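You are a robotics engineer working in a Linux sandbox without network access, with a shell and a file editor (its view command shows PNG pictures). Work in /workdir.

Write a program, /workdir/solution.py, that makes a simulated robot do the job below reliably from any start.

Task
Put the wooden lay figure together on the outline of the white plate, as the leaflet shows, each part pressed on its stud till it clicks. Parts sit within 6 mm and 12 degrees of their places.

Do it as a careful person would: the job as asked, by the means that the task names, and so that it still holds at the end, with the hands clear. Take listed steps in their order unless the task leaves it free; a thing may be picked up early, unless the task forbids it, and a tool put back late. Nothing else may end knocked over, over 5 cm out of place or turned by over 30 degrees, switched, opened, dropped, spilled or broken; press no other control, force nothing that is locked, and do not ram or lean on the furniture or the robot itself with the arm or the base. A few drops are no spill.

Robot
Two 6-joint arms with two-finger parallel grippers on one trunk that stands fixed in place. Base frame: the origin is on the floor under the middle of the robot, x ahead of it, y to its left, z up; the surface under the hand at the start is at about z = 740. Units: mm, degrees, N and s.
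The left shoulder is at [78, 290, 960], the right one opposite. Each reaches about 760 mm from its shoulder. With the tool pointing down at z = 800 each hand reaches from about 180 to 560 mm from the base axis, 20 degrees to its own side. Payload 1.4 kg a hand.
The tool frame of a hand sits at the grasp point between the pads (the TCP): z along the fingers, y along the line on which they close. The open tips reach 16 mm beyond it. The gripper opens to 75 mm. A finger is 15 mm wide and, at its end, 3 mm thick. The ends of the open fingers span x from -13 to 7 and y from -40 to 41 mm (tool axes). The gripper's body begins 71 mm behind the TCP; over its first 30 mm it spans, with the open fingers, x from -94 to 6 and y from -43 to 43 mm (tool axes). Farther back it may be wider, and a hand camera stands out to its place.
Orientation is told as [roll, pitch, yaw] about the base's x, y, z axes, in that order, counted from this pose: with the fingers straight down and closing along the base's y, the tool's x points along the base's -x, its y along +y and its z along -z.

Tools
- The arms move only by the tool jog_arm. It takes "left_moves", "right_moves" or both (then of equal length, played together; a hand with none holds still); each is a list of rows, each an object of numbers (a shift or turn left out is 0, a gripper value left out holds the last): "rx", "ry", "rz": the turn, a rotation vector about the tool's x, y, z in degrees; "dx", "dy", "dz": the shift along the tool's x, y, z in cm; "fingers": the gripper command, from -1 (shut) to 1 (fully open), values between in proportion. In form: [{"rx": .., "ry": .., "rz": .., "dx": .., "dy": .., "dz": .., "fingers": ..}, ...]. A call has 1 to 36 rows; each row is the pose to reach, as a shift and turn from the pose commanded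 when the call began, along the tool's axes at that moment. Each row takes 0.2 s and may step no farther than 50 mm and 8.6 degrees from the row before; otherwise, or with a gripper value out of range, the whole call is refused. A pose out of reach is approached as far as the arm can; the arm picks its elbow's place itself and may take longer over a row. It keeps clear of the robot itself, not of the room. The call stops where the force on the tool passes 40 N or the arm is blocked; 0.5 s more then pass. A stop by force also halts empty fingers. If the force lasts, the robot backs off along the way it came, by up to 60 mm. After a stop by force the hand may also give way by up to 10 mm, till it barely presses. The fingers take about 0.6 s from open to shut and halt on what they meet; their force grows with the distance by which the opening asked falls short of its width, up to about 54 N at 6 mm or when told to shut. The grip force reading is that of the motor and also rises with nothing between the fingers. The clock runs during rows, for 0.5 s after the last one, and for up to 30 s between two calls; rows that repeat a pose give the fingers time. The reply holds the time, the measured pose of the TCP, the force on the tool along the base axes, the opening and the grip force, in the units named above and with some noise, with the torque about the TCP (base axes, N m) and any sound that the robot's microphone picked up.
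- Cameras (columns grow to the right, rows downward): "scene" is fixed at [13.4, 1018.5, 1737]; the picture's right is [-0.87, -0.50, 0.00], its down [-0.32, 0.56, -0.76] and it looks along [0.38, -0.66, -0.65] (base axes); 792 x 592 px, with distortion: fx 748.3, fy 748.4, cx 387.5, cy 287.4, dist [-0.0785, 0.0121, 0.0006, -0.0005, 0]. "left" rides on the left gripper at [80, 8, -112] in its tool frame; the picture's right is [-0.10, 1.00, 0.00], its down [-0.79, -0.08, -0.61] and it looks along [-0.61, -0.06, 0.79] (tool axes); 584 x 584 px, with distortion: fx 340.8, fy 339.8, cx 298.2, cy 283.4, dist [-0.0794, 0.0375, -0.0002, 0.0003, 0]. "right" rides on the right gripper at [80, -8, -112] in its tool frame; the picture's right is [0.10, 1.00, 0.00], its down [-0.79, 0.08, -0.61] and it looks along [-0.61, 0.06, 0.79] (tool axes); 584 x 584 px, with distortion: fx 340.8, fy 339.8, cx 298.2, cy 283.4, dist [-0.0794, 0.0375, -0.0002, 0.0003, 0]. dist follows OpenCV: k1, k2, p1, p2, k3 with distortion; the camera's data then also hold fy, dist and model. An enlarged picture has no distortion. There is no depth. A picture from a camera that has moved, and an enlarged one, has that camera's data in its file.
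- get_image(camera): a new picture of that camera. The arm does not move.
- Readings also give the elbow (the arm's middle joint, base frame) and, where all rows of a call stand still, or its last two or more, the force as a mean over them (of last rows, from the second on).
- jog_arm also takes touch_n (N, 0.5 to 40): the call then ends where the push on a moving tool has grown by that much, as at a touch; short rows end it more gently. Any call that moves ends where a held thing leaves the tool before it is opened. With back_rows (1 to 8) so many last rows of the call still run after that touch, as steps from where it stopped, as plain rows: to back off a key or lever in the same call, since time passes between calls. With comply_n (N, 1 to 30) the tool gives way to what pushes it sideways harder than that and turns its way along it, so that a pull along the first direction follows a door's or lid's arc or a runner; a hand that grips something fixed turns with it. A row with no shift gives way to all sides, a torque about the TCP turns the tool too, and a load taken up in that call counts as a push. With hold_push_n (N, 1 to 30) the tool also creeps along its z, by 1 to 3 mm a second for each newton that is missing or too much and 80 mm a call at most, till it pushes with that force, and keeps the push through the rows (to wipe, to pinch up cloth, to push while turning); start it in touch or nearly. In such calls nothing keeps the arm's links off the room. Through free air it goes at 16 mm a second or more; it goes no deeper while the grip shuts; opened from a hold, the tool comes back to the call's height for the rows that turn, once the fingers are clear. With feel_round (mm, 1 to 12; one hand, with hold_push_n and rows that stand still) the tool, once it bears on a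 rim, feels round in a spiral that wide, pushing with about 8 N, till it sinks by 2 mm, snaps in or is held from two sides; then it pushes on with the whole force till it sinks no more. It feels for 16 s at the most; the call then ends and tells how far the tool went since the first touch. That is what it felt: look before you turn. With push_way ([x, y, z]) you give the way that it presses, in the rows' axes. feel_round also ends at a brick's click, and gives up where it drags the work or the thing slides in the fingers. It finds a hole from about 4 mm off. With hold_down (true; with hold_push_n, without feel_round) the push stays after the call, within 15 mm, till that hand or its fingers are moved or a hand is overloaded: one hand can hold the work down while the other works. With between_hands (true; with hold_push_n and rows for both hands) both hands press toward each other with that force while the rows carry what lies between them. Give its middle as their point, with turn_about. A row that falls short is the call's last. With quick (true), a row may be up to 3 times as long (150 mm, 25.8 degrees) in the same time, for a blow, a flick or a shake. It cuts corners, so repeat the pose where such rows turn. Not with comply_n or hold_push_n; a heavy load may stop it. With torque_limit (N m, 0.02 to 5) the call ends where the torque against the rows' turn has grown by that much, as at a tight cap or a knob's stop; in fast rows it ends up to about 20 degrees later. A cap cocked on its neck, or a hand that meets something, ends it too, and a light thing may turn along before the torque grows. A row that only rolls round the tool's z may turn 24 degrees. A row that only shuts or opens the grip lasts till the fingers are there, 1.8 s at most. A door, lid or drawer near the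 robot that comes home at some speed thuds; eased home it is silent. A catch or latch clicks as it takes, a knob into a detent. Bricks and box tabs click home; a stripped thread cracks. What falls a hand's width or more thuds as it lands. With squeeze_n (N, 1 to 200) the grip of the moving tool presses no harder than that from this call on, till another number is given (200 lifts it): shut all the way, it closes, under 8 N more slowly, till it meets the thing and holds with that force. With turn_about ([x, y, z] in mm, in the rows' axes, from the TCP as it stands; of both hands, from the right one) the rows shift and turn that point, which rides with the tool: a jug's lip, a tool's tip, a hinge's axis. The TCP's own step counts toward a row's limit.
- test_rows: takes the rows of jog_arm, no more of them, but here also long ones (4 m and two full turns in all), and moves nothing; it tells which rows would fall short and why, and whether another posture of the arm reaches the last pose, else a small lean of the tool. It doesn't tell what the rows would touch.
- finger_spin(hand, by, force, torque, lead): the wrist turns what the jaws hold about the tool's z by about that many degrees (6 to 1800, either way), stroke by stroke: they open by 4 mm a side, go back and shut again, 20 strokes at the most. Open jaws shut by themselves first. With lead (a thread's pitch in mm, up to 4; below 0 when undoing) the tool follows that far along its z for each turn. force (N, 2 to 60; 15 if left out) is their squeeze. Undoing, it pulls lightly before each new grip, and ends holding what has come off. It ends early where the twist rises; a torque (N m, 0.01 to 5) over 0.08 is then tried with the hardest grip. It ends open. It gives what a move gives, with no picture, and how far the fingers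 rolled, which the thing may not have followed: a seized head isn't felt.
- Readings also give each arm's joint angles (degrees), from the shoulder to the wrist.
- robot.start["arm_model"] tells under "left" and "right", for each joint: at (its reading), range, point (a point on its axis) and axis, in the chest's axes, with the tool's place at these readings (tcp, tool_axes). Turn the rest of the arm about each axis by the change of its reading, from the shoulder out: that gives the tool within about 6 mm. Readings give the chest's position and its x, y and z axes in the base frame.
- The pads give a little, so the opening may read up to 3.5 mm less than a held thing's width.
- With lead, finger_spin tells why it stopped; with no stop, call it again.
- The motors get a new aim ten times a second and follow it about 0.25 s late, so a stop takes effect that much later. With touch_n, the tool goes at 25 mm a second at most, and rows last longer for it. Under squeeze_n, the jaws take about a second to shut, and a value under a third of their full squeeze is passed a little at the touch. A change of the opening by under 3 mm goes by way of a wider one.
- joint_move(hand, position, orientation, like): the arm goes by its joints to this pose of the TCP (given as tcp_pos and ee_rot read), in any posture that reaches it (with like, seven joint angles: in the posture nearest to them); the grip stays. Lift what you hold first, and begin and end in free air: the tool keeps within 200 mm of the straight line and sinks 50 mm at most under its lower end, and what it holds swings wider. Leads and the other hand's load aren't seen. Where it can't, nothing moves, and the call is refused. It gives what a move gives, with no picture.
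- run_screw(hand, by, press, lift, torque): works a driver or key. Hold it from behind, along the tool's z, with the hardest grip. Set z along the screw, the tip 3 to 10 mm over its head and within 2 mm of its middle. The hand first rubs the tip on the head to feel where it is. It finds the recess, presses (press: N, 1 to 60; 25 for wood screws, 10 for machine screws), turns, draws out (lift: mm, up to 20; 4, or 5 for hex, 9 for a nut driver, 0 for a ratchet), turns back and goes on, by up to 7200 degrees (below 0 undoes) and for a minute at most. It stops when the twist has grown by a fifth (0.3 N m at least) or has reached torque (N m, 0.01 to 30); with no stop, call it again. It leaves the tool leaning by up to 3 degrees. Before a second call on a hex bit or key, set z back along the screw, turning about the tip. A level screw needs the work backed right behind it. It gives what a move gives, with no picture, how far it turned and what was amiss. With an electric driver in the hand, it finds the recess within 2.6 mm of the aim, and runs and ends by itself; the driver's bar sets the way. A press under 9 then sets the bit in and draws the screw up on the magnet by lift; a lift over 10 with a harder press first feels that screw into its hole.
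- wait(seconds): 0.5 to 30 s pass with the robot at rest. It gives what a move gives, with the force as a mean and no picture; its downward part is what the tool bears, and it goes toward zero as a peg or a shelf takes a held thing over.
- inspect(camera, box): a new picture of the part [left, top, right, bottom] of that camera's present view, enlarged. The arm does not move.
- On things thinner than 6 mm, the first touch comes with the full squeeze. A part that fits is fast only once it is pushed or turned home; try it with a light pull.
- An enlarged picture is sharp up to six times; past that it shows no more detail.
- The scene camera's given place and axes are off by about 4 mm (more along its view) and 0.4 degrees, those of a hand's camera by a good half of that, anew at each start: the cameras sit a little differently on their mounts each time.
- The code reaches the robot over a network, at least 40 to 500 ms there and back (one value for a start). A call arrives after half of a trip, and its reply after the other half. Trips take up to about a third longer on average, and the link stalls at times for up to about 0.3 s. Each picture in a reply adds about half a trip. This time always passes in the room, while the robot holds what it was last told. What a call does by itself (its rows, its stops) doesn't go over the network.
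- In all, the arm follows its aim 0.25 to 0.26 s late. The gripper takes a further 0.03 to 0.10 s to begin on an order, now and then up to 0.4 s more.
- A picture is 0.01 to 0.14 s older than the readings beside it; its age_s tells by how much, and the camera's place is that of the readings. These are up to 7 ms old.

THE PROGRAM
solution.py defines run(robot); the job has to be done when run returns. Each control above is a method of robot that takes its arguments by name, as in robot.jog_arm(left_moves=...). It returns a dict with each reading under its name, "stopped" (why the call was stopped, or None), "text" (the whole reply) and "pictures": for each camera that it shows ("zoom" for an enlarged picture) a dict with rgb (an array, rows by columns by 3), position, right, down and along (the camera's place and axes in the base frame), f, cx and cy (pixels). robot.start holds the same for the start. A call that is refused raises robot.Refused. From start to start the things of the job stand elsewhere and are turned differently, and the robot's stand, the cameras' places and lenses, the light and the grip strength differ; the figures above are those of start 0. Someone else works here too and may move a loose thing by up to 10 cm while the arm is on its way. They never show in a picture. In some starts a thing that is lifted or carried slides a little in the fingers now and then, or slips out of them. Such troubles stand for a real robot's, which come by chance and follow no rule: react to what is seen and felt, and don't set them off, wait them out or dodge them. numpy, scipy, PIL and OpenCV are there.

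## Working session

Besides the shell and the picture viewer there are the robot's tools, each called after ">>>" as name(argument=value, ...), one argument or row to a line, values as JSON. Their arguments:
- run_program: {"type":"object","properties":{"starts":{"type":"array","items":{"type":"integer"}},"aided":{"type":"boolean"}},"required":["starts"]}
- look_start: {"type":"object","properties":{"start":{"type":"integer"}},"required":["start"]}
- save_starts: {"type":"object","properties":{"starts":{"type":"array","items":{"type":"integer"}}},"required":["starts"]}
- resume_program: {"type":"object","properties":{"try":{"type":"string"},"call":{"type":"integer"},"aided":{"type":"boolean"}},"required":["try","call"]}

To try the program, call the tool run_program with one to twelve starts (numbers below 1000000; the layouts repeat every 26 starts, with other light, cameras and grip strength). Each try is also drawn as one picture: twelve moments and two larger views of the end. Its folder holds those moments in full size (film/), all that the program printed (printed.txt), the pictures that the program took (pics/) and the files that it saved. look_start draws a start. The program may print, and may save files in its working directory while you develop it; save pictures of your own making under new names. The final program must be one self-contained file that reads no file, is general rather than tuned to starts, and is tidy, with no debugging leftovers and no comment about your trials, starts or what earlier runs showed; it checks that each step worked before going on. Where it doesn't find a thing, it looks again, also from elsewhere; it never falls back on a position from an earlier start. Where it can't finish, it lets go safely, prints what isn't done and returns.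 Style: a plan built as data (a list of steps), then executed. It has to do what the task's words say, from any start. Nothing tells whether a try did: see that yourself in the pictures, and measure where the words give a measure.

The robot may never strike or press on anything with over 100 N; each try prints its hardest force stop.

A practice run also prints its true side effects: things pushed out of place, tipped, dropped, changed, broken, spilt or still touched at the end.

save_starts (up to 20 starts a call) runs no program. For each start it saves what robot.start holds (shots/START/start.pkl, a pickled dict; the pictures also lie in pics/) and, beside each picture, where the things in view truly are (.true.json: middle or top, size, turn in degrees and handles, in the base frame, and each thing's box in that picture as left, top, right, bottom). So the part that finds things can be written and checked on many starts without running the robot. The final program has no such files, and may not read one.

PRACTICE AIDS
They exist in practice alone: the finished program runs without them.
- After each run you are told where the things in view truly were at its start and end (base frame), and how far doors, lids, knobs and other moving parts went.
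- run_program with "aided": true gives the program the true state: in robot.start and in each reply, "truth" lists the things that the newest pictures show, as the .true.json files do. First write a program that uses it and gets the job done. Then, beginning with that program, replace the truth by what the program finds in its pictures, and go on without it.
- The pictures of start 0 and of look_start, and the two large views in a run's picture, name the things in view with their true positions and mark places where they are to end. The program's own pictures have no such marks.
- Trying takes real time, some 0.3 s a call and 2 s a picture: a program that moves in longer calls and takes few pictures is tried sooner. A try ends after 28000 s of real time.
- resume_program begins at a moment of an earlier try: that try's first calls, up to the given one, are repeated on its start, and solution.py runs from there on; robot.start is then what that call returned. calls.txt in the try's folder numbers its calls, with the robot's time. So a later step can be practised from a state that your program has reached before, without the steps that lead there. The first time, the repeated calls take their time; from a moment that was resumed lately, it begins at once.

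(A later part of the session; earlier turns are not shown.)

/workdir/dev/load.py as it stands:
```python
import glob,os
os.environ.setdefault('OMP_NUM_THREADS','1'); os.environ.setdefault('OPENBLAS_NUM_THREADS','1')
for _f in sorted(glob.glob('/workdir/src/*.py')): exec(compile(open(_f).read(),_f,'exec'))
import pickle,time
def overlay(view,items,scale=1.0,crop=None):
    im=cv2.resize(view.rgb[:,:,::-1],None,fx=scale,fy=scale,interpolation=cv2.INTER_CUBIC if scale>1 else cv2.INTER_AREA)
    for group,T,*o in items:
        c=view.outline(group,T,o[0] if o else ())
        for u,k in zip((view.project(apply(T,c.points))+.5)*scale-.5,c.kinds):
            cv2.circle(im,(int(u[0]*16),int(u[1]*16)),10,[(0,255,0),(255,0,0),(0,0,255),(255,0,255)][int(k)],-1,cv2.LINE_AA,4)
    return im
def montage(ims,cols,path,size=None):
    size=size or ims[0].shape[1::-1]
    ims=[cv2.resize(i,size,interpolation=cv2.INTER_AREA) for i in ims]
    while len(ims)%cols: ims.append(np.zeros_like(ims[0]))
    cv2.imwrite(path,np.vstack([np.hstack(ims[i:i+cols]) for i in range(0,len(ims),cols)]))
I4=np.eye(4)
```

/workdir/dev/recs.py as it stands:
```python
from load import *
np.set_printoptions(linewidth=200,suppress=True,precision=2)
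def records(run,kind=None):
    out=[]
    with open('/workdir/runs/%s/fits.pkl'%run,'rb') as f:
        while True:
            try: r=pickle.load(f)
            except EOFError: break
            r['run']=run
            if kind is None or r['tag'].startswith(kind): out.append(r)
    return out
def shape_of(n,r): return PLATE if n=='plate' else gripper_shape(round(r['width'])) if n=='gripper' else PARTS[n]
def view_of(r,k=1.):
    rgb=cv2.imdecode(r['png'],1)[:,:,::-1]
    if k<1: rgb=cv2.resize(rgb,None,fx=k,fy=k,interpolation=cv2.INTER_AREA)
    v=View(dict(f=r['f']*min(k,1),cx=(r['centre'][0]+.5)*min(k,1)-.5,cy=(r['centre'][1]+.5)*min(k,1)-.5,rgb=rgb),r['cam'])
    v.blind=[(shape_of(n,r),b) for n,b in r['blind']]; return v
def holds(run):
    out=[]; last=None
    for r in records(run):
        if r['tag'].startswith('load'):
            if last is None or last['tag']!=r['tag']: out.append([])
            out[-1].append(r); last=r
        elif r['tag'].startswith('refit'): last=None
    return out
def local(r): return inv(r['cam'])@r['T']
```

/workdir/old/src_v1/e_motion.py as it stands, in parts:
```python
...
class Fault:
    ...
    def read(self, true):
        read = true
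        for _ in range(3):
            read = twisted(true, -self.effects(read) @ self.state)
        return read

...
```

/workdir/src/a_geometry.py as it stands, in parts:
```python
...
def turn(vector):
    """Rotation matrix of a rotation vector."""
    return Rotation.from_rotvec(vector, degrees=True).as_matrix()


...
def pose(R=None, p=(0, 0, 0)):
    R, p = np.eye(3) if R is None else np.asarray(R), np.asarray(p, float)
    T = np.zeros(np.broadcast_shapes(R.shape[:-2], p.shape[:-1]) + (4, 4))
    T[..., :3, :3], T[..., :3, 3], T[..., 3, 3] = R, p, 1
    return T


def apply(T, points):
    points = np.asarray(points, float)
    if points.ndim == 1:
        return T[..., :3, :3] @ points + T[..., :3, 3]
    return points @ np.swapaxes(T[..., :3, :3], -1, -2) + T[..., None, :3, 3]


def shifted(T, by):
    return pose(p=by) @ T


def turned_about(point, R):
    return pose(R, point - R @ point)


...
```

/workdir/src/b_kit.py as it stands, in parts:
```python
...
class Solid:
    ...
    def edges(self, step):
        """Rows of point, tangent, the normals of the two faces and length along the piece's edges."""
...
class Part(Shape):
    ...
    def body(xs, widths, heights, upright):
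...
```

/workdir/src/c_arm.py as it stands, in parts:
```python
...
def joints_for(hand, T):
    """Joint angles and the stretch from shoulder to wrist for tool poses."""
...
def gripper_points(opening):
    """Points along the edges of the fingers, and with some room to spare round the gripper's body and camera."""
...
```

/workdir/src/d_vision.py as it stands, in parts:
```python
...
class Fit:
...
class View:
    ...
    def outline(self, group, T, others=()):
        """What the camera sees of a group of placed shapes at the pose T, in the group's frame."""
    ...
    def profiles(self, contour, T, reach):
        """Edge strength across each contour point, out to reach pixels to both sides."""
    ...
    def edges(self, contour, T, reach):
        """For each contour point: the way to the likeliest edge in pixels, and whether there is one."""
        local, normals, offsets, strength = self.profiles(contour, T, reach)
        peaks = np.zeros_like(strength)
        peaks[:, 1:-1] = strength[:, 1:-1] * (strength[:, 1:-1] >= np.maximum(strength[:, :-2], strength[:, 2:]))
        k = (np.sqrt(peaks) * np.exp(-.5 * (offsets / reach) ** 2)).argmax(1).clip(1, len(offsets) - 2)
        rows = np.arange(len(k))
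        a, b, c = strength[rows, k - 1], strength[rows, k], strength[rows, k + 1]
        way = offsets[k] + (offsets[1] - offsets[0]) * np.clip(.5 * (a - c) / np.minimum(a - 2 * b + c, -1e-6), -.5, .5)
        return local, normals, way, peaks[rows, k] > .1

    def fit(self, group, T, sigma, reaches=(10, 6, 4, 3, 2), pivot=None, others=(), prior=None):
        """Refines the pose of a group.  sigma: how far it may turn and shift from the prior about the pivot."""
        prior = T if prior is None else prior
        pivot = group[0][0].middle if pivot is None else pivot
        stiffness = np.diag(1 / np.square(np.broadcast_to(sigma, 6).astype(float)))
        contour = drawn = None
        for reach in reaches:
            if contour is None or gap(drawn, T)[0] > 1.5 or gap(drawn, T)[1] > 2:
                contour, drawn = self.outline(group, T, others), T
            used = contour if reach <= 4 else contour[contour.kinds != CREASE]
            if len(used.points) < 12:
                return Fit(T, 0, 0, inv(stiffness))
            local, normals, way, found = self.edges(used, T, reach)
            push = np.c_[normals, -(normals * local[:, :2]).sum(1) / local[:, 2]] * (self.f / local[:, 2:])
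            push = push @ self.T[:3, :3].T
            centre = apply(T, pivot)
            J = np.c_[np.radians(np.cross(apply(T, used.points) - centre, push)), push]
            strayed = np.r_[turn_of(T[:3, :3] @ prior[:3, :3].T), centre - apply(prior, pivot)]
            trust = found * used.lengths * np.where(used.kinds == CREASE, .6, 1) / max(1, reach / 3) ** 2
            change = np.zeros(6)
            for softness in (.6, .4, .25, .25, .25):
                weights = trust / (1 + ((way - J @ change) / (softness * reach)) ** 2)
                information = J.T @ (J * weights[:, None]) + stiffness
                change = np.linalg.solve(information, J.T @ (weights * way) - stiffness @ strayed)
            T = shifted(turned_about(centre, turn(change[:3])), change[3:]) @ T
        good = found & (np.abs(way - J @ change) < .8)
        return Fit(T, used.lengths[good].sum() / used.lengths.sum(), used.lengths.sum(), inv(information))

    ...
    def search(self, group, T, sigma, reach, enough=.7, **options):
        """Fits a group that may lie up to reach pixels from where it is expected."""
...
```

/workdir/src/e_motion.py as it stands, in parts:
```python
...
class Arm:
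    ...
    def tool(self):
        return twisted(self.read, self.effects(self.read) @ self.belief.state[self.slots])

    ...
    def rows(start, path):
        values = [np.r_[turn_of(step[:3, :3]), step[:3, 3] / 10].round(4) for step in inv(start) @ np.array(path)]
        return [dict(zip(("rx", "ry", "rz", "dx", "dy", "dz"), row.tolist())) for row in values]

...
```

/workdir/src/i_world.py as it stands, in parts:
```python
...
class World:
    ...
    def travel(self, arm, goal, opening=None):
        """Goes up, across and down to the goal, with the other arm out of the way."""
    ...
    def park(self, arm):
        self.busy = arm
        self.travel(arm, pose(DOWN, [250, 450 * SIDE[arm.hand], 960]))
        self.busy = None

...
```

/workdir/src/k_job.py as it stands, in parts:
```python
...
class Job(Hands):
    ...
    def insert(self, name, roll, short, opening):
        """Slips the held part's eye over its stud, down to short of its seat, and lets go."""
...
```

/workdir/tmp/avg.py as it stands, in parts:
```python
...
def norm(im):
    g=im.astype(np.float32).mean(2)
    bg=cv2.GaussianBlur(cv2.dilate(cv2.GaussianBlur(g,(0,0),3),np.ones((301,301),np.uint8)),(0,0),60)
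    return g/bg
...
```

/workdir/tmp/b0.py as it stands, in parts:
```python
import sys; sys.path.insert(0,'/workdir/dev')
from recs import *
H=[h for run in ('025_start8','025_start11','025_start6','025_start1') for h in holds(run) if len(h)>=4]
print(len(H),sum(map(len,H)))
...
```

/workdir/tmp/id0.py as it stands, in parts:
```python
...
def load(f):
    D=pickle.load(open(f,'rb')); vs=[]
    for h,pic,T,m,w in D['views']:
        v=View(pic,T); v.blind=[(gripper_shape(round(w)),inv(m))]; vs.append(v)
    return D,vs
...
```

```bash
cd /workdir; cat > tmp/b1.py <<'E'
import sys; sys.path.insert(0,'/workdir/dev')
from recs import *
H=[h for run in ('025_start8','025_start11','025_start6','025_start1') for h in holds(run) if 4<=len(h)<=20]
rng=np.random.default_rng(0)
def measures(v,part,T):
    c=v.outline([(part,I4)],T)
    if len(c.points)<12: return np.zeros(8)
    local,normals,offsets,strength=v.profiles(c,T,2)
    _,_,way,found=v.edges(c,T,2); near=np.abs(offsets)<=1.01; pk=strength[:,near].max(1); good=found&(np.abs(way)<.8); L=c.lengths/c.lengths.sum()
    _,_,o2,s2=v.profiles(c,T,4); top=s2[:,np.abs(o2)<=1.01].max(1); far=np.maximum(s2[:,o2<=-3].mean(1),s2[:,o2>=3].mean(1))
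    rim=c.kinds==RIM
    return np.array([L@good]+[L@(good*np.minimum(pk/t,1)) for t in (.3,.6,1.2)]+[L@(good*top/(top+far+.1)),L@(good*(top>1.6*far+.05)),L@((top-far).clip(0)/(top+.15)),c.lengths.sum()])
R=[];W=[];D=[]
for h in H:
    part=PARTS[h[0]['group'][0][0]]
    for r in h[:2]+h[-1:]:
        s=r['f']/norm(apply(local(r),part.middle)); v=view_of(r,5/s); T=v.fit([(part,I4)],r['T'],IN_HAND,(4,3,2,2)).T; m=measures(v,part,T); R.append(m)
        for k in range(6):
            S=shifted(turned_about(apply(T,part.middle),turn(rng.normal(0,12,3))),rng.normal(0,4,3))@T
            f=v.fit([(part,I4)],S,np.multiply(IN_HAND,2),(16,12,8,6,4,3,2))
            if norm(apply(f.T,part.corners)-apply(T,part.corners),axis=1).max()>3: W.append(measures(v,part,f.T)); D.append(m-W[-1])
R,W,D=map(np.array,(R,W,D)); print(len(R),len(W))
for p in (1,5,25,50): print('right',p,np.percentile(R,p,0))
for p in (50,75,95,99): print('wrong',p,np.percentile(W,p,0))
print('auc err',np.array([(R[:,None,i]<W[None,:,i]).mean() for i in range(7)])*100,'paired',(D<0).mean(0)*100)
E
time python tmp/b1.py
```

```text
141 802
right 1 [  0.53   0.52   0.48   0.42   0.35   0.35   0.35 134.58]
right 5 [  0.6    0.59   0.57   0.48   0.41   0.41   0.39 172.82]
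right 25 [  0.67   0.66   0.64   0.55   0.47   0.51   0.47 202.84]
right 50 [  0.74   0.73   0.7    0.62   0.53   0.59   0.53 258.91]
wrong 50 [  0.28   0.23   0.18   0.13   0.14   0.1    0.15 257.89]
wrong 75 [  0.34   0.29   0.24   0.19   0.18   0.15   0.19 324.4 ]
wrong 95 [  0.45   0.42   0.38   0.32   0.28   0.28   0.31 588.19]
wrong 99 [  0.57   0.55   0.51   0.44   0.37   0.4    0.41 628.39]
auc err [0.1  0.08 0.08 0.13 0.1  0.13 0.26] paired [ 0.    0.    0.    0.    0.    0.12  0.   45.76]
real	0m14.484s
user	0m14.393s
sys	0m0.088s
```

```bash
cd /workdir; python - <<'E'
p='src/d_vision.py'; s=open(p).read()
s=s.replace('''        return local, normals, way, peaks[rows, k] > .1
''','''        return local, normals, way, peaks[rows, k]
''').replace('''the way to the likeliest edge in pixels, and whether there is one."""''','''the way to the likeliest edge in pixels, and that edge's strength."""''')
s=s.replace("local, normals, way, found = self.edges(used, T, reach)","local, normals, way, strength = self.edges(used, T, reach)")
s=s.replace("trust = found * used.lengths","trust = (strength > .1) * used.lengths")
s=s.replace('''        good = found & (np.abs(way - J @ change) < .8)
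        return Fit(T, used.lengths[good].sum() / used.lengths.sum(), used.lengths.sum(), inv(information))''','''        good = (np.abs(way - J @ change) < .8) * np.minimum(strength / .5, 1)
        return Fit(T, good @ used.lengths / used.lengths.sum(), used.lengths.sum(), inv(information))''')
open(p,'w').write(s)
E
cat > tmp/b2.py <<'E'
import sys; sys.path.insert(0,'/workdir/dev')
from recs import *
H=[h for run in ('025_start8','025_start11','025_start6','025_start1') for h in holds(run) if 4<=len(h)<=20]
def old(view,part,T,tool):
    pivot=apply(inv(T)@tool,10*Z); group=[(part,HERE)]
    fit = view.fit(group, T, IN_HAND, (12, 8, 6, 4, 3, 2, 2), pivot=pivot)
    turns = [0 * X] + [angle * axis for angle in (20, -20, 40, -40) for axis in (tool[:3, 1], T[:3, 0])]
    for k, way in enumerate(turns):
        if fit.share > (.5 if k else .62): break
        other = view.search(group, turned_about(apply(T, pivot), turn(way)) @ T, np.multiply(IN_HAND, 2), 60, .62, pivot=pivot)
        fit = other if other.share > fit.share + .03 else fit
    return fit
def new(view,part,T,tool):
    pivot=apply(inv(T)@tool,10*Z); group=[(part,HERE)]
    fit = view.fit(group, T, IN_HAND, (4, 3, 2, 2), pivot=pivot); near=fit.share
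    other = view.fit(group, T, IN_HAND, (12, 8, 6, 4, 4, 3, 2, 2), pivot=pivot)
    fit = other if other.share > fit.share + .04 else fit
    turns = [0 * X] + [angle * axis for angle in (12, -12, 25, -25, 42, -42) for axis in (tool[:3, 1], T[:3, 0])]
    for k, way in enumerate(turns):
        if fit.share > (.58 if k else .66): break
        other = view.search(group, turned_about(apply(T, pivot), turn(way)) @ T, np.multiply(IN_HAND, 2), 40, .66, pivot=pivot)
        other = view.fit(group, other.T, IN_HAND, (4,3,2,2), pivot=pivot)
        fit = other if other.share > fit.share + .04 else fit
    return fit
cases=[]
for h in H:
    part=PARTS[h[0]['group'][0][0]]
    for r in (h[0],h[2]):
        s=r['f']/norm(apply(local(r),part.middle)); v=view_of(r,5/s); cases.append((r,s,part,v.fit([(part,I4)],r['T'],IN_HAND,(4,3,2,2)).T))
for label,sp,sr,pitch in (('none',.2,.3,0),('small',1.2,2.5,0),('slip',2.5,3,14),('big',3,4,30)):
  for fn,px in ((old,99),(new,5),(new,4)):
    rng=np.random.default_rng(1); err=[];acc=[];t=time.time()
    for r,s,part,T in cases[::1 if pitch==0 else 2]:
        v=view_of(r,px/s); tool=v.T@r['blind'][0][1]
        S=shifted(turned_about(apply(tool,10*Z),turn(rng.normal(0,sr,3)+tool[:3,1]*rng.normal(0,pitch))),rng.normal(0,sp,3))@T
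        f=fn(v,part,S,tool); err.append(norm(apply(f.T,8*Z)-apply(T,8*Z))); acc.append(f.share)
    err,acc=np.array(err),np.array(acc)
    print(label,fn.__name__,px,'n',len(err),'>.5mm',(err>.5).sum(),'>1.2',(err>1.2).sum(),'of these share',np.sort(acc[err>1.2])[-5:],'low right',np.sort(acc[err<1.2])[:3],'%.2fs'%((time.time()-t)/len(err)))
E
time python tmp/b2.py
```

```text
none old 99 n 94 >.5mm 2 >1.2 1 of these share [0.63] low right [0.52 0.53 0.53] 0.02s
none new 5 n 94 >.5mm 2 >1.2 1 of these share [0.7] low right [0.54 0.57 0.58] 0.06s
none new 4 n 94 >.5mm 2 >1.2 0 of these share [] low right [0.58 0.59 0.59] 0.03s
small old 99 n 94 >.5mm 9 >1.2 4 of these share [0.46 0.46 0.56 0.65] low right [0.48 0.53 0.54] 0.06s
small new 5 n 94 >.5mm 3 >1.2 0 of these share [] low right [0.53 0.57 0.58] 0.08s
small new 4 n 94 >.5mm 3 >1.2 0 of these share [] low right [0.57 0.58 0.6 ] 0.06s
slip old 99 n 47 >.5mm 8 >1.2 5 of these share [0.33 0.47 0.57 0.64 0.65] low right [0.4  0.54 0.54] 0.09s
slip new 5 n 47 >.5mm 2 >1.2 1 of these share [0.61] low right [0.56 0.58 0.6 ] 0.14s
slip new 4 n 47 >.5mm 4 >1.2 1 of these share [0.72] low right [0.6  0.62 0.63] 0.08s
big old 99 n 47 >.5mm 12 >1.2 10 of these share [0.38 0.38 0.5  0.54 0.67] low right [0.53 0.54 0.54] 0.17s
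big new 5 n 47 >.5mm 7 >1.2 5 of these share [0.33 0.41 0.43 0.57 0.7 ] low right [0.57 0.59 0.61] 0.29s
big new 4 n 47 >.5mm 5 >1.2 4 of these share [0.43 0.56 0.6  0.6 ] low right [0.61 0.61 0.64] 0.24s
real	1m19.498s
user	1m19.356s
sys	0m0.096s
```

```bash
cd /workdir; cat > solution.py <<'E'
import sys; sys.path.insert(0,'/workdir/dev')
from load import *
def run(robot):
    job=Job(robot); rng=np.random.default_rng(0); out=[]
    for arm in job.arms:
        other=job.arms[arm is job.arms[0]]; job.park(other); job.travel(arm,pose(DOWN,[380,250*SIDE[arm.hand],900])); s=SIDE[arm.hand]
        for i in range(260):
            while True:
                p=np.array([rng.uniform(210,400),s*rng.uniform(-120,620),rng.uniform(752,850)])
                yaw=np.degrees(np.arctan2(p[1]-300*s,p[0]-60))+rng.uniform(-110,110)
                T=pose(turn(rng.normal(0,9,3))@turn(yaw*Z)@turn(-rng.uniform(-35,55)*Y)@DOWN,p)
                q,st=joints_for(arm.hand,T)
                if min((q-JOINT_RANGE[:,0]).min(),(JOINT_RANGE[:,1]-q).min())>3 and st<512: break
            path=[shifted(T,[70,0,40]),T]
            try: r=robot.test_rows(**{arm.hand+'_moves':arm.rows(arm.read,path)})
            except robot.Refused as e: print(e); continue
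            out.append((arm.hand,T,r['text']))
        job.park(arm)
    pickle.dump(out,open('body.pkl','wb'))
    print(len(out),sum('body' in o[2] for o in out)); print(*[o[2][:300] for o in out if 'body' in o[2]][:3],sep='\n'); print(out[0][2][:200])
E
```

```text
(no output)
```

>>> run_program(
  starts=[1],
  aided=true,
)

```text
start 1: the program ran to its end; ended at 63 s after 526 calls; force stops 0; side effects: none; picture: runs/026_start1/film.png
truly, at the start (base frame, mm): wooden pelvis middle [456.0, -409.0, 759.0], turned -94.0 degrees; wooden waist middle [404.0, -529.0, 758.0], turned 134.0 degrees; wooden chest middle [591.0, 270.0, 760.0], turned 122.0 degrees; wooden neck middle [289.0, 281.0, 757.0], turned -6.0 degrees; wooden head middle [366.0, 279.0, 760.0], turned 175.0 degrees; pale thigh middle [468.0, 391.0, 750.0], turned -7.0 degrees; pale shin middle [258.0, -96.0, 748.0], turned -93.0 degrees; pale foot middle [276.0, 119.0, 749.0], turned -94.0 degrees; pale upper arm middle [473.0, 271.0, 758.0], turned 148.0 degrees; pale forearm middle [392.0, 185.0, 757.0], turned 23.0 degrees; pale hand middle [352.0, 45.0, 757.0], turned 180.0 degrees; dark thigh middle [352.0, -266.0, 759.0], turned 162.0 degrees; dark shin middle [564.0, -453.0, 758.0], turned 178.0 degrees; dark foot middle [360.0, -145.0, 757.0], turned 164.0 degrees; dark upper arm middle [318.0, -523.0, 758.0], turned 134.0 degrees; dark forearm middle [362.0, -418.0, 757.0], turned 122.0 degrees
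truly, at the end (base frame, mm): wooden pelvis middle [456.0, -409.0, 759.0], turned -94.0 degrees; wooden waist middle [404.0, -529.0, 758.0], turned 134.0 degrees; wooden chest middle [591.0, 270.0, 760.0], turned 122.0 degrees; wooden neck middle [289.0, 281.0, 757.0], turned -6.0 degrees; wooden head middle [366.0, 279.0, 760.0], turned 175.0 degrees; pale thigh middle [468.0, 391.0, 750.0], turned -7.0 degrees; pale shin middle [258.0, -96.0, 748.0], turned -93.0 degrees; pale foot middle [276.0, 119.0, 749.0], turned -94.0 degrees; pale upper arm middle [473.0, 271.0, 758.0], turned 148.0 degrees; pale forearm middle [392.0, 185.0, 757.0], turned 23.0 degrees; pale hand middle [352.0, 45.0, 757.0], turned 180.0 degrees; dark thigh middle [352.0, -266.0, 759.0], turned 162.0 degrees; dark shin middle [564.0, -453.0, 758.0], turned 178.0 degrees; dark foot middle [360.0, -145.0, 757.0], turned 164.0 degrees; dark upper arm middle [318.0, -523.0, 758.0], turned 134.0 degrees; dark forearm middle [362.0, -418.0, 757.0], turned 122.0 degrees
520 48
left hand would fall short: row 2 (row 2: the arm would meet the robot's body; short by 25.0 mm and 0.0 degrees; no clear posture reaches the last pose from here; it does with the tool turned by [-10.0, 7.0, -9.0] degrees about the base axes)
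left hand would fall short: row 2 (row 2: the arm would meet the robot's body; short by 5.0 mm and 0.0 degrees; no clear posture reaches the last pose from here; it does with the tool turned by [-15.0, 3.0, -2.0] degrees about the base axes)
left hand would fall short: row 2 (row 2: the arm would meet the robot's body; short by 9.0 mm and 0.0 degrees; no clear posture reaches the last pose from here; it does with the tool turned by [-13.0, 8.0, 0.0] degrees about the base axes)
every row is in reach
```

```bash
cd /workdir; cat > tmp/body.py <<'E'
import sys; sys.path.insert(0,'/workdir/dev')
from recs import *
D=pickle.load(open('runs/026_start1/body.pkl','rb'))
pts=gripper_points(75.)
rows=[]
for h,T,t in D:
    s=SIDE[h]; P=apply(T,pts); P[:,1]*=s; bad='body' in t
    m=re.search(r'row 2: .*?short by ([\d.]+) mm and ([\d.]+)',t)
    cam=apply(T,[80,0,-112])*[1,s,1]; back=apply(T,[-44,0,-166])*[1,s,1]; q=joints_for(h,T)[0]
    rows.append((bad,'fall short' in t,float(m[1]) if m else 0,np.hypot(P[:,0]-60,P[:,1]-300).min(),P[:,0].min(),cam,back,T[:3,3]*[1,s,1],q,t))
for r in sorted(rows,key=lambda r:-r[2]):
    if r[1]: print(int(r[0]),r[2],'r %.0f xmin %.0f'%r[3:5],'cam',r[5].round(),'tcp',r[7].round(),'q',r[8].round(), '' if r[0] else r[9][30:90])
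ok=[r for r in rows if not r[1]]
print('ok: r',np.sort([r[3] for r in ok])[:30].round()); print('ok: xmin',np.sort([r[4] for r in ok])[:30].round())
E
python tmp/body.py | cut -c1-170
```

```text
1 77.0 r 363 xmin 49 cam [ 120. -111.  801.] tcp [253. -96. 770.] q [ 74.  46.  93.  34. 131.  77.] 
1 71.0 r 182 xmin 42 cam [127.  78. 769.] tcp [257. 121. 758.] q [ 64.  23. 146.   3. 140.  78.] 
1 60.0 r 291 xmin 64 cam [136. -32. 789.] tcp [272. -33. 767.] q [ 71.  39. 110.  20. 135.  60.] 
1 57.0 r 220 xmin 71 cam [138.  43. 812.] tcp [271.  43. 776.] q [ 64.  27. 126.  14. 129.  52.] 
1 49.0 r 208 xmin 81 cam [134.  54. 840.] tcp [237.  23. 753.] q [ 61.  32. 119.  21. 105.  36.] 
1 49.0 r 316 xmin 74 cam [146. -61. 815.] tcp [277. -39. 779.] q [ 67.  34. 113.  19. 127.  74.] 
1 44.0 r 175 xmin 111 cam [206. 112. 891.] tcp [211.  15. 793.] q [ 71.  22. 126.  19.  99. -33.] 
1 42.0 r 277 xmin 54 cam [122. -35. 853.] tcp [237. -83. 793.] q [ 70.  35. 105.  22. 113.  41.] 
1 41.0 r 118 xmin 73 cam [154. 153. 837.] tcp [289. 179. 828.] q [ 48.  -4. 158.  -2. 133.  45.] 
1 38.0 r 60 xmin 78 cam [151. 213. 845.] tcp [270. 159. 800.] q [ 37.  -5. 161. -12.  97.  10.] 
1 37.0 r 203 xmin 125 cam [216. 101. 872.] tcp [218.  19. 761.] q [ 69.  33. 117.  25.  98. -32.] 
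1 36.0 r 292 xmin 60 cam [153. -56. 808.] tcp [ 275. -120.  799.] q [ 75.  39. 107.  -2. 131.  26.] 
1 33.0 r 185 xmin 110 cam [160.  70. 834.] tcp [278.  75. 764.] q [ 47.  20. 138.   2. 105.  53.] 
1 32.0 r 97 xmin 130 cam [231. 284. 931.] tcp [225. 320. 799.] q [-40.   6. 154.  27.  71.  64.] 
1 31.0 r 253 xmin 62 cam [104.   1. 855.] tcp [215.  17. 776.] q [ 64.  27. 120.  29. 109.  69.] 
1 30.0 r 55 xmin 78 cam [152. 211. 813.] tcp [231.  99. 802.] q [ 38.   0. 171. -39.  71.  -2.] 
1 27.0 r 282 xmin 104 cam [171. -37. 840.] tcp [278.  24. 779.] q [ 58.  31. 113.  35. 118.  87.] 
1 26.0 r 282 xmin 85 cam [161. -58. 786.] tcp [292. -97. 773.] q [ 64.  36. 129. -33. 114.  50.] 
1 25.0 r 70 xmin 73 cam [153. 195. 858.] tcp [284. 225. 833.] q [ 29. -22. 166.  -3. 114.  38.] 
1 25.0 r 196 xmin 135 cam [297. 174. 901.] tcp [261. 126. 777.] q [ 57.  19. 138.  21. 101. -78.] 
1 24.0 r 355 xmin 119 cam [315. -46. 868.] tcp [216. -87. 781.] q [ 68.  47.  84.  53.  75. -86.] 
1 23.0 r 294 xmin 56 cam [145. -59. 861.] tcp [271.  -5. 849.] q [ 71.  24. 112.  40. 140.  97.] 
1 20.0 r 131 xmin 91 cam [246. 231. 951.] tcp [216. 161. 837.] q [ 59. -10. 150.  31.  97. -71.] 
1 19.0 r 178 xmin 90 cam [170.  74. 777.] tcp [230. -50. 766.] q [ 68.  29. 145. -44.  98.  -5.] 
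1 18.0 r 133 xmin 92 cam [198. 417. 928.] tcp [224. 439. 795.] q [-70.  28. 133.  35.  60.  35.] 
1 17.0 r 40 xmin 99 cam [172. 321. 815.] tcp [301. 286. 781.] q [ -4.   1. 169. -27.  76. -12.] 
1 16.0 r 297 xmin 143 cam [225. -10. 871.] tcp [ 224. -113.  781.] q [ 70.  45.  89.  33.  89. -25.] 
1 15.0 r 88 xmin 146 cam [201. 305. 903.] tcp [218. 266. 772.] q [ 41.  17. 150.  22. 107. -42.] 
1 14.0 r 147 xmin 17 cam [107. 516. 803.] tcp [228. 451. 795.] q [ -69.   13.  147.   27.   39. -102.] 
1 13.0 r 106 xmin 110 cam [172. 388. 901.] tcp [214. 409. 772.] q [-58.  30. 132.  35.  68.  14.] 
1 10.0 r 312 xmin 57 cam [133. -66. 868.] tcp [260. -16. 847.] q [ 71.  40.  88.  67. 135.  91.] 
1 10.0 r 338 xmin 41 cam [ 119. -133.  870.] tcp [231. -62. 835.] q [ 74.  45.  79.  72. 127. 110.] 
1 9.0 r 46 xmin 100 cam [156. 324. 907.] tcp [211. 414. 818.] q [-36.  -9. 152.  24.  96.  21.] 
1 9.0 r 338 xmin 98 cam [182. -78. 808.] tcp [310. -27. 797.] q [ 67.  44.  93.  46. 140.  87.] 
1 9.0 r 212 xmin 82 cam [177.  42. 737.] tcp [286. 123. 758.] q [ 64.  41. 124.  38. 151. 113.] 
1 8.0 r 94 xmin 102 cam [168. 416. 800.] tcp [231. 297. 770.] q [-27.   9. 158.  19.  48. -86.] 
1 8.0 r 130 xmin 153 cam [210. 376. 903.] tcp [219. 407. 769.] q [-52.  30. 131.  37.  76.  29.] 
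1 6.0 r 114 xmin 154 cam [223. 329. 925.] tcp [228. 387. 800.] q [-46.  10. 143.  32.  79.  46.] 
1 6.0 r 102 xmin 155 cam [212. 303. 914.] tcp [223. 254. 785.] q [ 38.  13. 147.  29. 102. -45.] 
1 6.0 r 62 xmin 103 cam [171. 317. 843.] tcp [243. 204. 809.] q [  8. -13. 165.   3.  57. -37.] 
1 5.0 r 378 xmin 93 cam [ 145. -187.  868.] tcp [ 228. -116.  784.] q [ 68.  56.  67.  67. 105. 105.] 
1 5.0 r 90 xmin 121 cam [231. 331. 884.] tcp [211. 202. 839.] q [ 13. -24. 159.  35.  55. -88.] 
1 5.0 r 89 xmin 148 cam [175. 260. 859.] tcp [267. 255. 757.] q [  4.  15. 147.  10.  82.  12.] 
1 4.0 r 104 xmin 157 cam [227. 377. 924.] tcp [230. 330. 795.] q [ 20.   2. 157.  24. 106. -72.] 
0 0 r 277 xmin 323 cam [363. 207. 977.] tcp [376. 230. 841.] q [ 1. 44. 85. 72. 76. 40.] w 1 (row 1: joint 4 at its end (1 is at the shoulder); short
0 0 r 358 xmin 298 cam [463. 105. 857.] tcp [366.  13. 825.] q [  33.   48.   76.   69.   50. -107.] w 1 (row 1: joint 4 at its end (1 is at the shoulder); short
0 0 r 300 xmin 337 cam [422. 374. 939.] tcp [395. 377. 804.] q [-29.  56.  78.  75.  67.  54.] w 1 (row 1: joint 4 at its end (1 is at the shoulder); short
0 0 r 327 xmin 313 cam [344.  74. 909.] tcp [357.  26. 781.] q [31. 71. 49. 80. 63. 13.] w 1, 2 (row 1: joint 4 at its end (1 is at the shoulder); sh
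1 0 r 66 xmin 11 cam [ 94. 404. 831.] tcp [226. 367. 822.] q [-57. -18. 167.  17.  40. -62.] 
0 0 r 288 xmin 260 cam [322. 498. 889.] tcp [304. 504. 752.] q [-46.  71.  62.  83.  83.  22.] w 1, 2 (row 1: joint 4 at its end (1 is at the shoulder); sh
0 0 r 353 xmin 197 cam [263. -29. 933.] tcp [ 256. -102.  817.] q [ 65.  66.  42.  78.  86. -22.] w 1, 2 (row 1: joint 4 at its end (1 is at the shoulder); sh
0 0 r 304 xmin 327 cam [357. 138. 924.] tcp [383.  99. 794.] q [22. 62. 62. 75. 70.  9.] w 1, 2 (row 1: joint 4 at its end (1 is at the shoulder); sh
0 0 r 276 xmin 289 cam [324. 157. 936.] tcp [373. 144. 808.] q [28. 50. 78. 67. 94.  2.] w 1 (row 1: joint 4 at its end (1 is at the shoulder); short
0 0 r 367 xmin 182 cam [ 250. -151.  890.] tcp [325. -48. 838.] q [ 59.  54.  60.  82. 118. 114.] w 1 (row 1: joint 4 at its end (1 is at the shoulder); short
0 0 r 301 xmin 328 cam [366. 424. 943.] tcp [397. 440. 810.] q [-25.  60.  61.  80.  87.   6.] w 1, 2 (row 1: joint 4 at its end (1 is at the shoulder); sh
0 0 r 378 xmin 309 cam [368.  -4. 916.] tcp [ 371. -119.  839.] q [ 51.  60.  46.  60.  73. -30.] w 1, 2 (row 1: the arm can't take that pose from this postur
0 0 r 420 xmin 145 cam [ 218. -186.  817.] tcp [ 318. -100.  776.] q [ 64.  73.  38.  85. 124. 106.] w 1, 2 (row 1: joint 4 at its end (1 is at the shoulder); sh
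0 0 r 349 xmin 202 cam [243. -31. 937.] tcp [257. -90. 813.] q [57. 71. 36. 84. 74.  7.] w 1, 2 (row 1: joint 4 at its end (1 is at the shoulder); sh
0 0 r 324 xmin 195 cam [283.  14. 888.] tcp [238. -38. 769.] q [ 60.  72.  47.  85.  77. -30.] w 1, 2 (row 1: joint 4 at its end (1 is at the shoulder); sh
0 0 r 385 xmin 284 cam [316. -57. 877.] tcp [384.  -6. 769.] q [40. 58. 67. 59. 94. 70.] w 1 (row 1: joint 4 at its end (1 is at the shoulder); short
1 0 r 143 xmin 10 cam [ 93. 109. 776.] tcp [228. 134. 770.] q [ 70.  15. 158.  -6. 141.  75.] 
0 0 r 374 xmin 253 cam [431. -12. 832.] tcp [314. -82. 817.] q [  44.   52.   73.   64.   42. -114.] w 1 (row 1: joint 4, 6 at its end (1 is at the shoulder); sh
0 0 r 267 xmin 320 cam [360. 364. 974.] tcp [382. 337. 841.] q [-23.  53.  77.  80.  62.  17.] ow 1 (row 1: joint 4 at its end (1 is at the shoulder); shor
0 0 r 353 xmin 228 cam [288. -16. 914.] tcp [300. -59. 784.] q [ 63.  73.  40.  81. 103. -24.] ow 1, 2 (row 1: joint 4 at its end (1 is at the shoulder); s
0 0 r 288 xmin 239 cam [295. 526. 971.] tcp [303. 556. 837.] q [-54.  52.  70.  78.  79.  24.] ow 1 (row 1: joint 4 at its end (1 is at the shoulder); shor
0 0 r 365 xmin 272 cam [329.  11. 906.] tcp [386. -68. 809.] q [50. 59. 55. 56. 92. -7.] ow 1 (row 1: the arm can't take that pose from this posture;
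0 0 r 363 xmin 188 cam [238. -46. 902.] tcp [ 295. -113.  797.] q [60. 62. 51. 62. 92.  9.] ow 1 (row 1: the arm can't take that pose from this posture;
0 0 r 229 xmin 255 cam [292. 412. 939.] tcp [307. 373. 808.] q [-24.  53.  87.  78.  75. -10.] ow 1 (row 1: joint 4 at its end (1 is at the shoulder); shor
0 0 r 347 xmin 306 cam [401. 507. 901.] tcp [386. 514. 765.] q [-46.  70.  57.  79.  69.  48.] ow 1 (row 1: joint 4 at its end (1 is at the shoulder); shor
0 0 r 370 xmin 206 cam [236. -69. 927.] tcp [287. -76. 800.] q [53. 71. 38. 83. 83. 38.] ow 1, 2 (row 1: joint 4 at its end (1 is at the shoulder); s
0 0 r 324 xmin 275 cam [301. 567. 956.] tcp [364. 584. 835.] q [-37.  51.  67.  67.  98. -30.] ow 1 (row 1: joint 4 at its end (1 is at the shoulder); shor
0 0 r 440 xmin 303 cam [ 337. -111.  970.] tcp [393. -86. 847.] q [41. 66. 36. 77. 80. 73.] ow 1, 2 (row 1: joint 4 at its end (1 is at the shoulder); s
0 0 r 271 xmin 247 cam [280. 510. 970.] tcp [332. 522. 843.] q [-37.  46.  76.  72.  90. -16.] ow 1 (row 1: joint 4 at its end (1 is at the shoulder); shor
0 0 r 303 xmin 314 cam [346. 132. 882.] tcp [394. 105. 756.] q [27. 60. 69. 62. 83.  8.] ow 1 (row 1: joint 4 at its end (1 is at the shoulder); shor
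0 0 r 211 xmin 231 cam [261. 448. 964.] tcp [253. 452. 827.] q [-25.  46.  95.  75. 105. -16.] ow 1 (row 1: joint 4 at its end (1 is at the shoulder); shor
0 0 r 290 xmin 220 cam [254.  35. 941.] tcp [274.  13. 806.] q [43. 56. 71. 74. 74. 22.] ow 1 (row 1: joint 4 at its end (1 is at the shoulder); shor
1 0 r 284 xmin -0 cam [ 94. -46. 765.] tcp [ 218. -105.  759.] q [ 83.  44. 110.   1. 139.  37.] 
0 0 r 365 xmin 223 cam [331.  -3. 902.] tcp [327. -24. 766.] q [ 62.  70.  53.  75. 111. -45.] ow 1 (row 1: joint 4 at its end (1 is at the shoulder); shor
1 0 r 128 xmin 51 cam [209. 152. 968.] tcp [212. 176. 832.] q [ 80.  22. 140.  44. 125. -61.] 
0 0 r 359 xmin 269 cam [346.  14. 920.] tcp [348. -65. 807.] q [ 56.  58.  58.  62.  94. -38.] ow 1 (row 1: joint 4 at its end (1 is at the shoulder); shor
0 0 r 355 xmin 280 cam [333. 643. 923.] tcp [391. 543. 847.] q [-39.  43.  75.  71.  70. -94.] ow 1 (row 1: joint 4 at its end (1 is at the shoulder); shor
0 0 r 311 xmin 317 cam [364. 127. 936.] tcp [364.  94. 802.] q [ 39.  63.  57.  83.  94. -25.] ow 1, 2 (row 1: joint 4 at its end (1 is at the shoulder); s
ok: r [ 27.  48.  52.  69.  70.  74.  82.  82.  84.  89.  91.  91.  91.  92.  93.  95.  98.  99. 101. 103. 103. 103. 104. 104. 105. 106. 110. 110. 112. 113.]
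ok: xmin [  3.  25.  26.  29.  31.  36.  36.  46.  47.  52.  60.  64.  68.  70.  74.  81.  82.  86.  94.  95.  96.  96.  96.  97.  99. 100. 100. 102. 102. 103.]
```

```bash
cd /workdir; cat > tmp/body2.py <<'E'
import sys; sys.path.insert(0,'/workdir/dev')
from recs import *
from scipy.optimize import differential_evolution as de
D=[d for d in pickle.load(open('runs/026_start1/body.pkl','rb')) if 'body' in d[2] or 'fall short' not in d[2]]
T=np.array([d[1] for d in D]); bad=np.array(['body' in d[2] for d in D]); S=np.array([SIDE[d[0]] for d in D])
def dist(p):
    cam=apply(T,[p[0],0,p[1]]); wr=apply(T,[p[2],0,p[3]]); out=[]
    for c,a,b,r,top in ((cam,p[4],p[5],p[6],p[7]),(wr,p[8],p[9],p[10],p[11])):
        c=c*np.c_[np.ones(len(S)),S,np.ones(len(S))]
        out+= [np.max([c[:,0]-a,c[:,1]-b,c[:,2]-top],0),np.hypot(c[:,0]-60,c[:,1]-300)-r]
    return np.min(out,0)
def loss(p): d=dist(p); return (4*np.logaddexp(0,d[bad]/5)).sum()+np.logaddexp(0,-d[~bad]/5).sum()
r=de(loss,[(40,130),(-200,-60),(-90,40),(-260,-60),(100,280),(100,500),(60,220),(780,1100),(100,280),(100,500),(60,220),(780,1100)],seed=0,maxiter=500,tol=1e-4)
d=dist(r.x); print(r.x.round(),r.fun); print('bad',np.sort(d[bad])[-10:]); print('ok',np.sort(d[~bad])[:40].round())
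E
python tmp/body2.py
```

```text
[  92. -120.  -41.  -60.  172.  440.   61.  877.  229.  500.   97.  916.] 44.0568512314011
bad [-6.03 -5.49 -5.23 -5.05 -4.85 -3.43 -3.01 -2.87 -2.6  -2.51]
ok [-10.  -7.  -5.  -4.  -4.  -3.  -2.  -2.  -1.  -1.  -1.  -0.  -0.   0.   1.   1.   2.   2.   2.   2.   2.   3.   4.   4.   5.   5.   5.   6.   7.   7.   8.   8.   9.   9.   9.  10.  10.  10.  12.
  12.]
```

```bash
cd /workdir; python - <<'E'
import cv2,numpy as np
ims=[cv2.resize(cv2.imread('runs/025_start11/pics/%03d_zoom.png'%n),(400,400)) for n in (521,522,527,575)]
cv2.imwrite('tmp/m.png',np.hstack(ims))
E
```

```text
[ WARN:0@0.008] global loadsave.cpp:275 findDecoder imread_('runs/025_start11/pics/521_zoom.png'): can't open/read file: check file path/integrity
Traceback (most recent call last):
  File "<stdin>", line 2, in <module>
cv2.error: OpenCV(4.12.0) /io/opencv/modules/imgproc/src/resize.cpp:4208: error: (-215:Assertion failed) !ssize.empty() in function 'resize'
```

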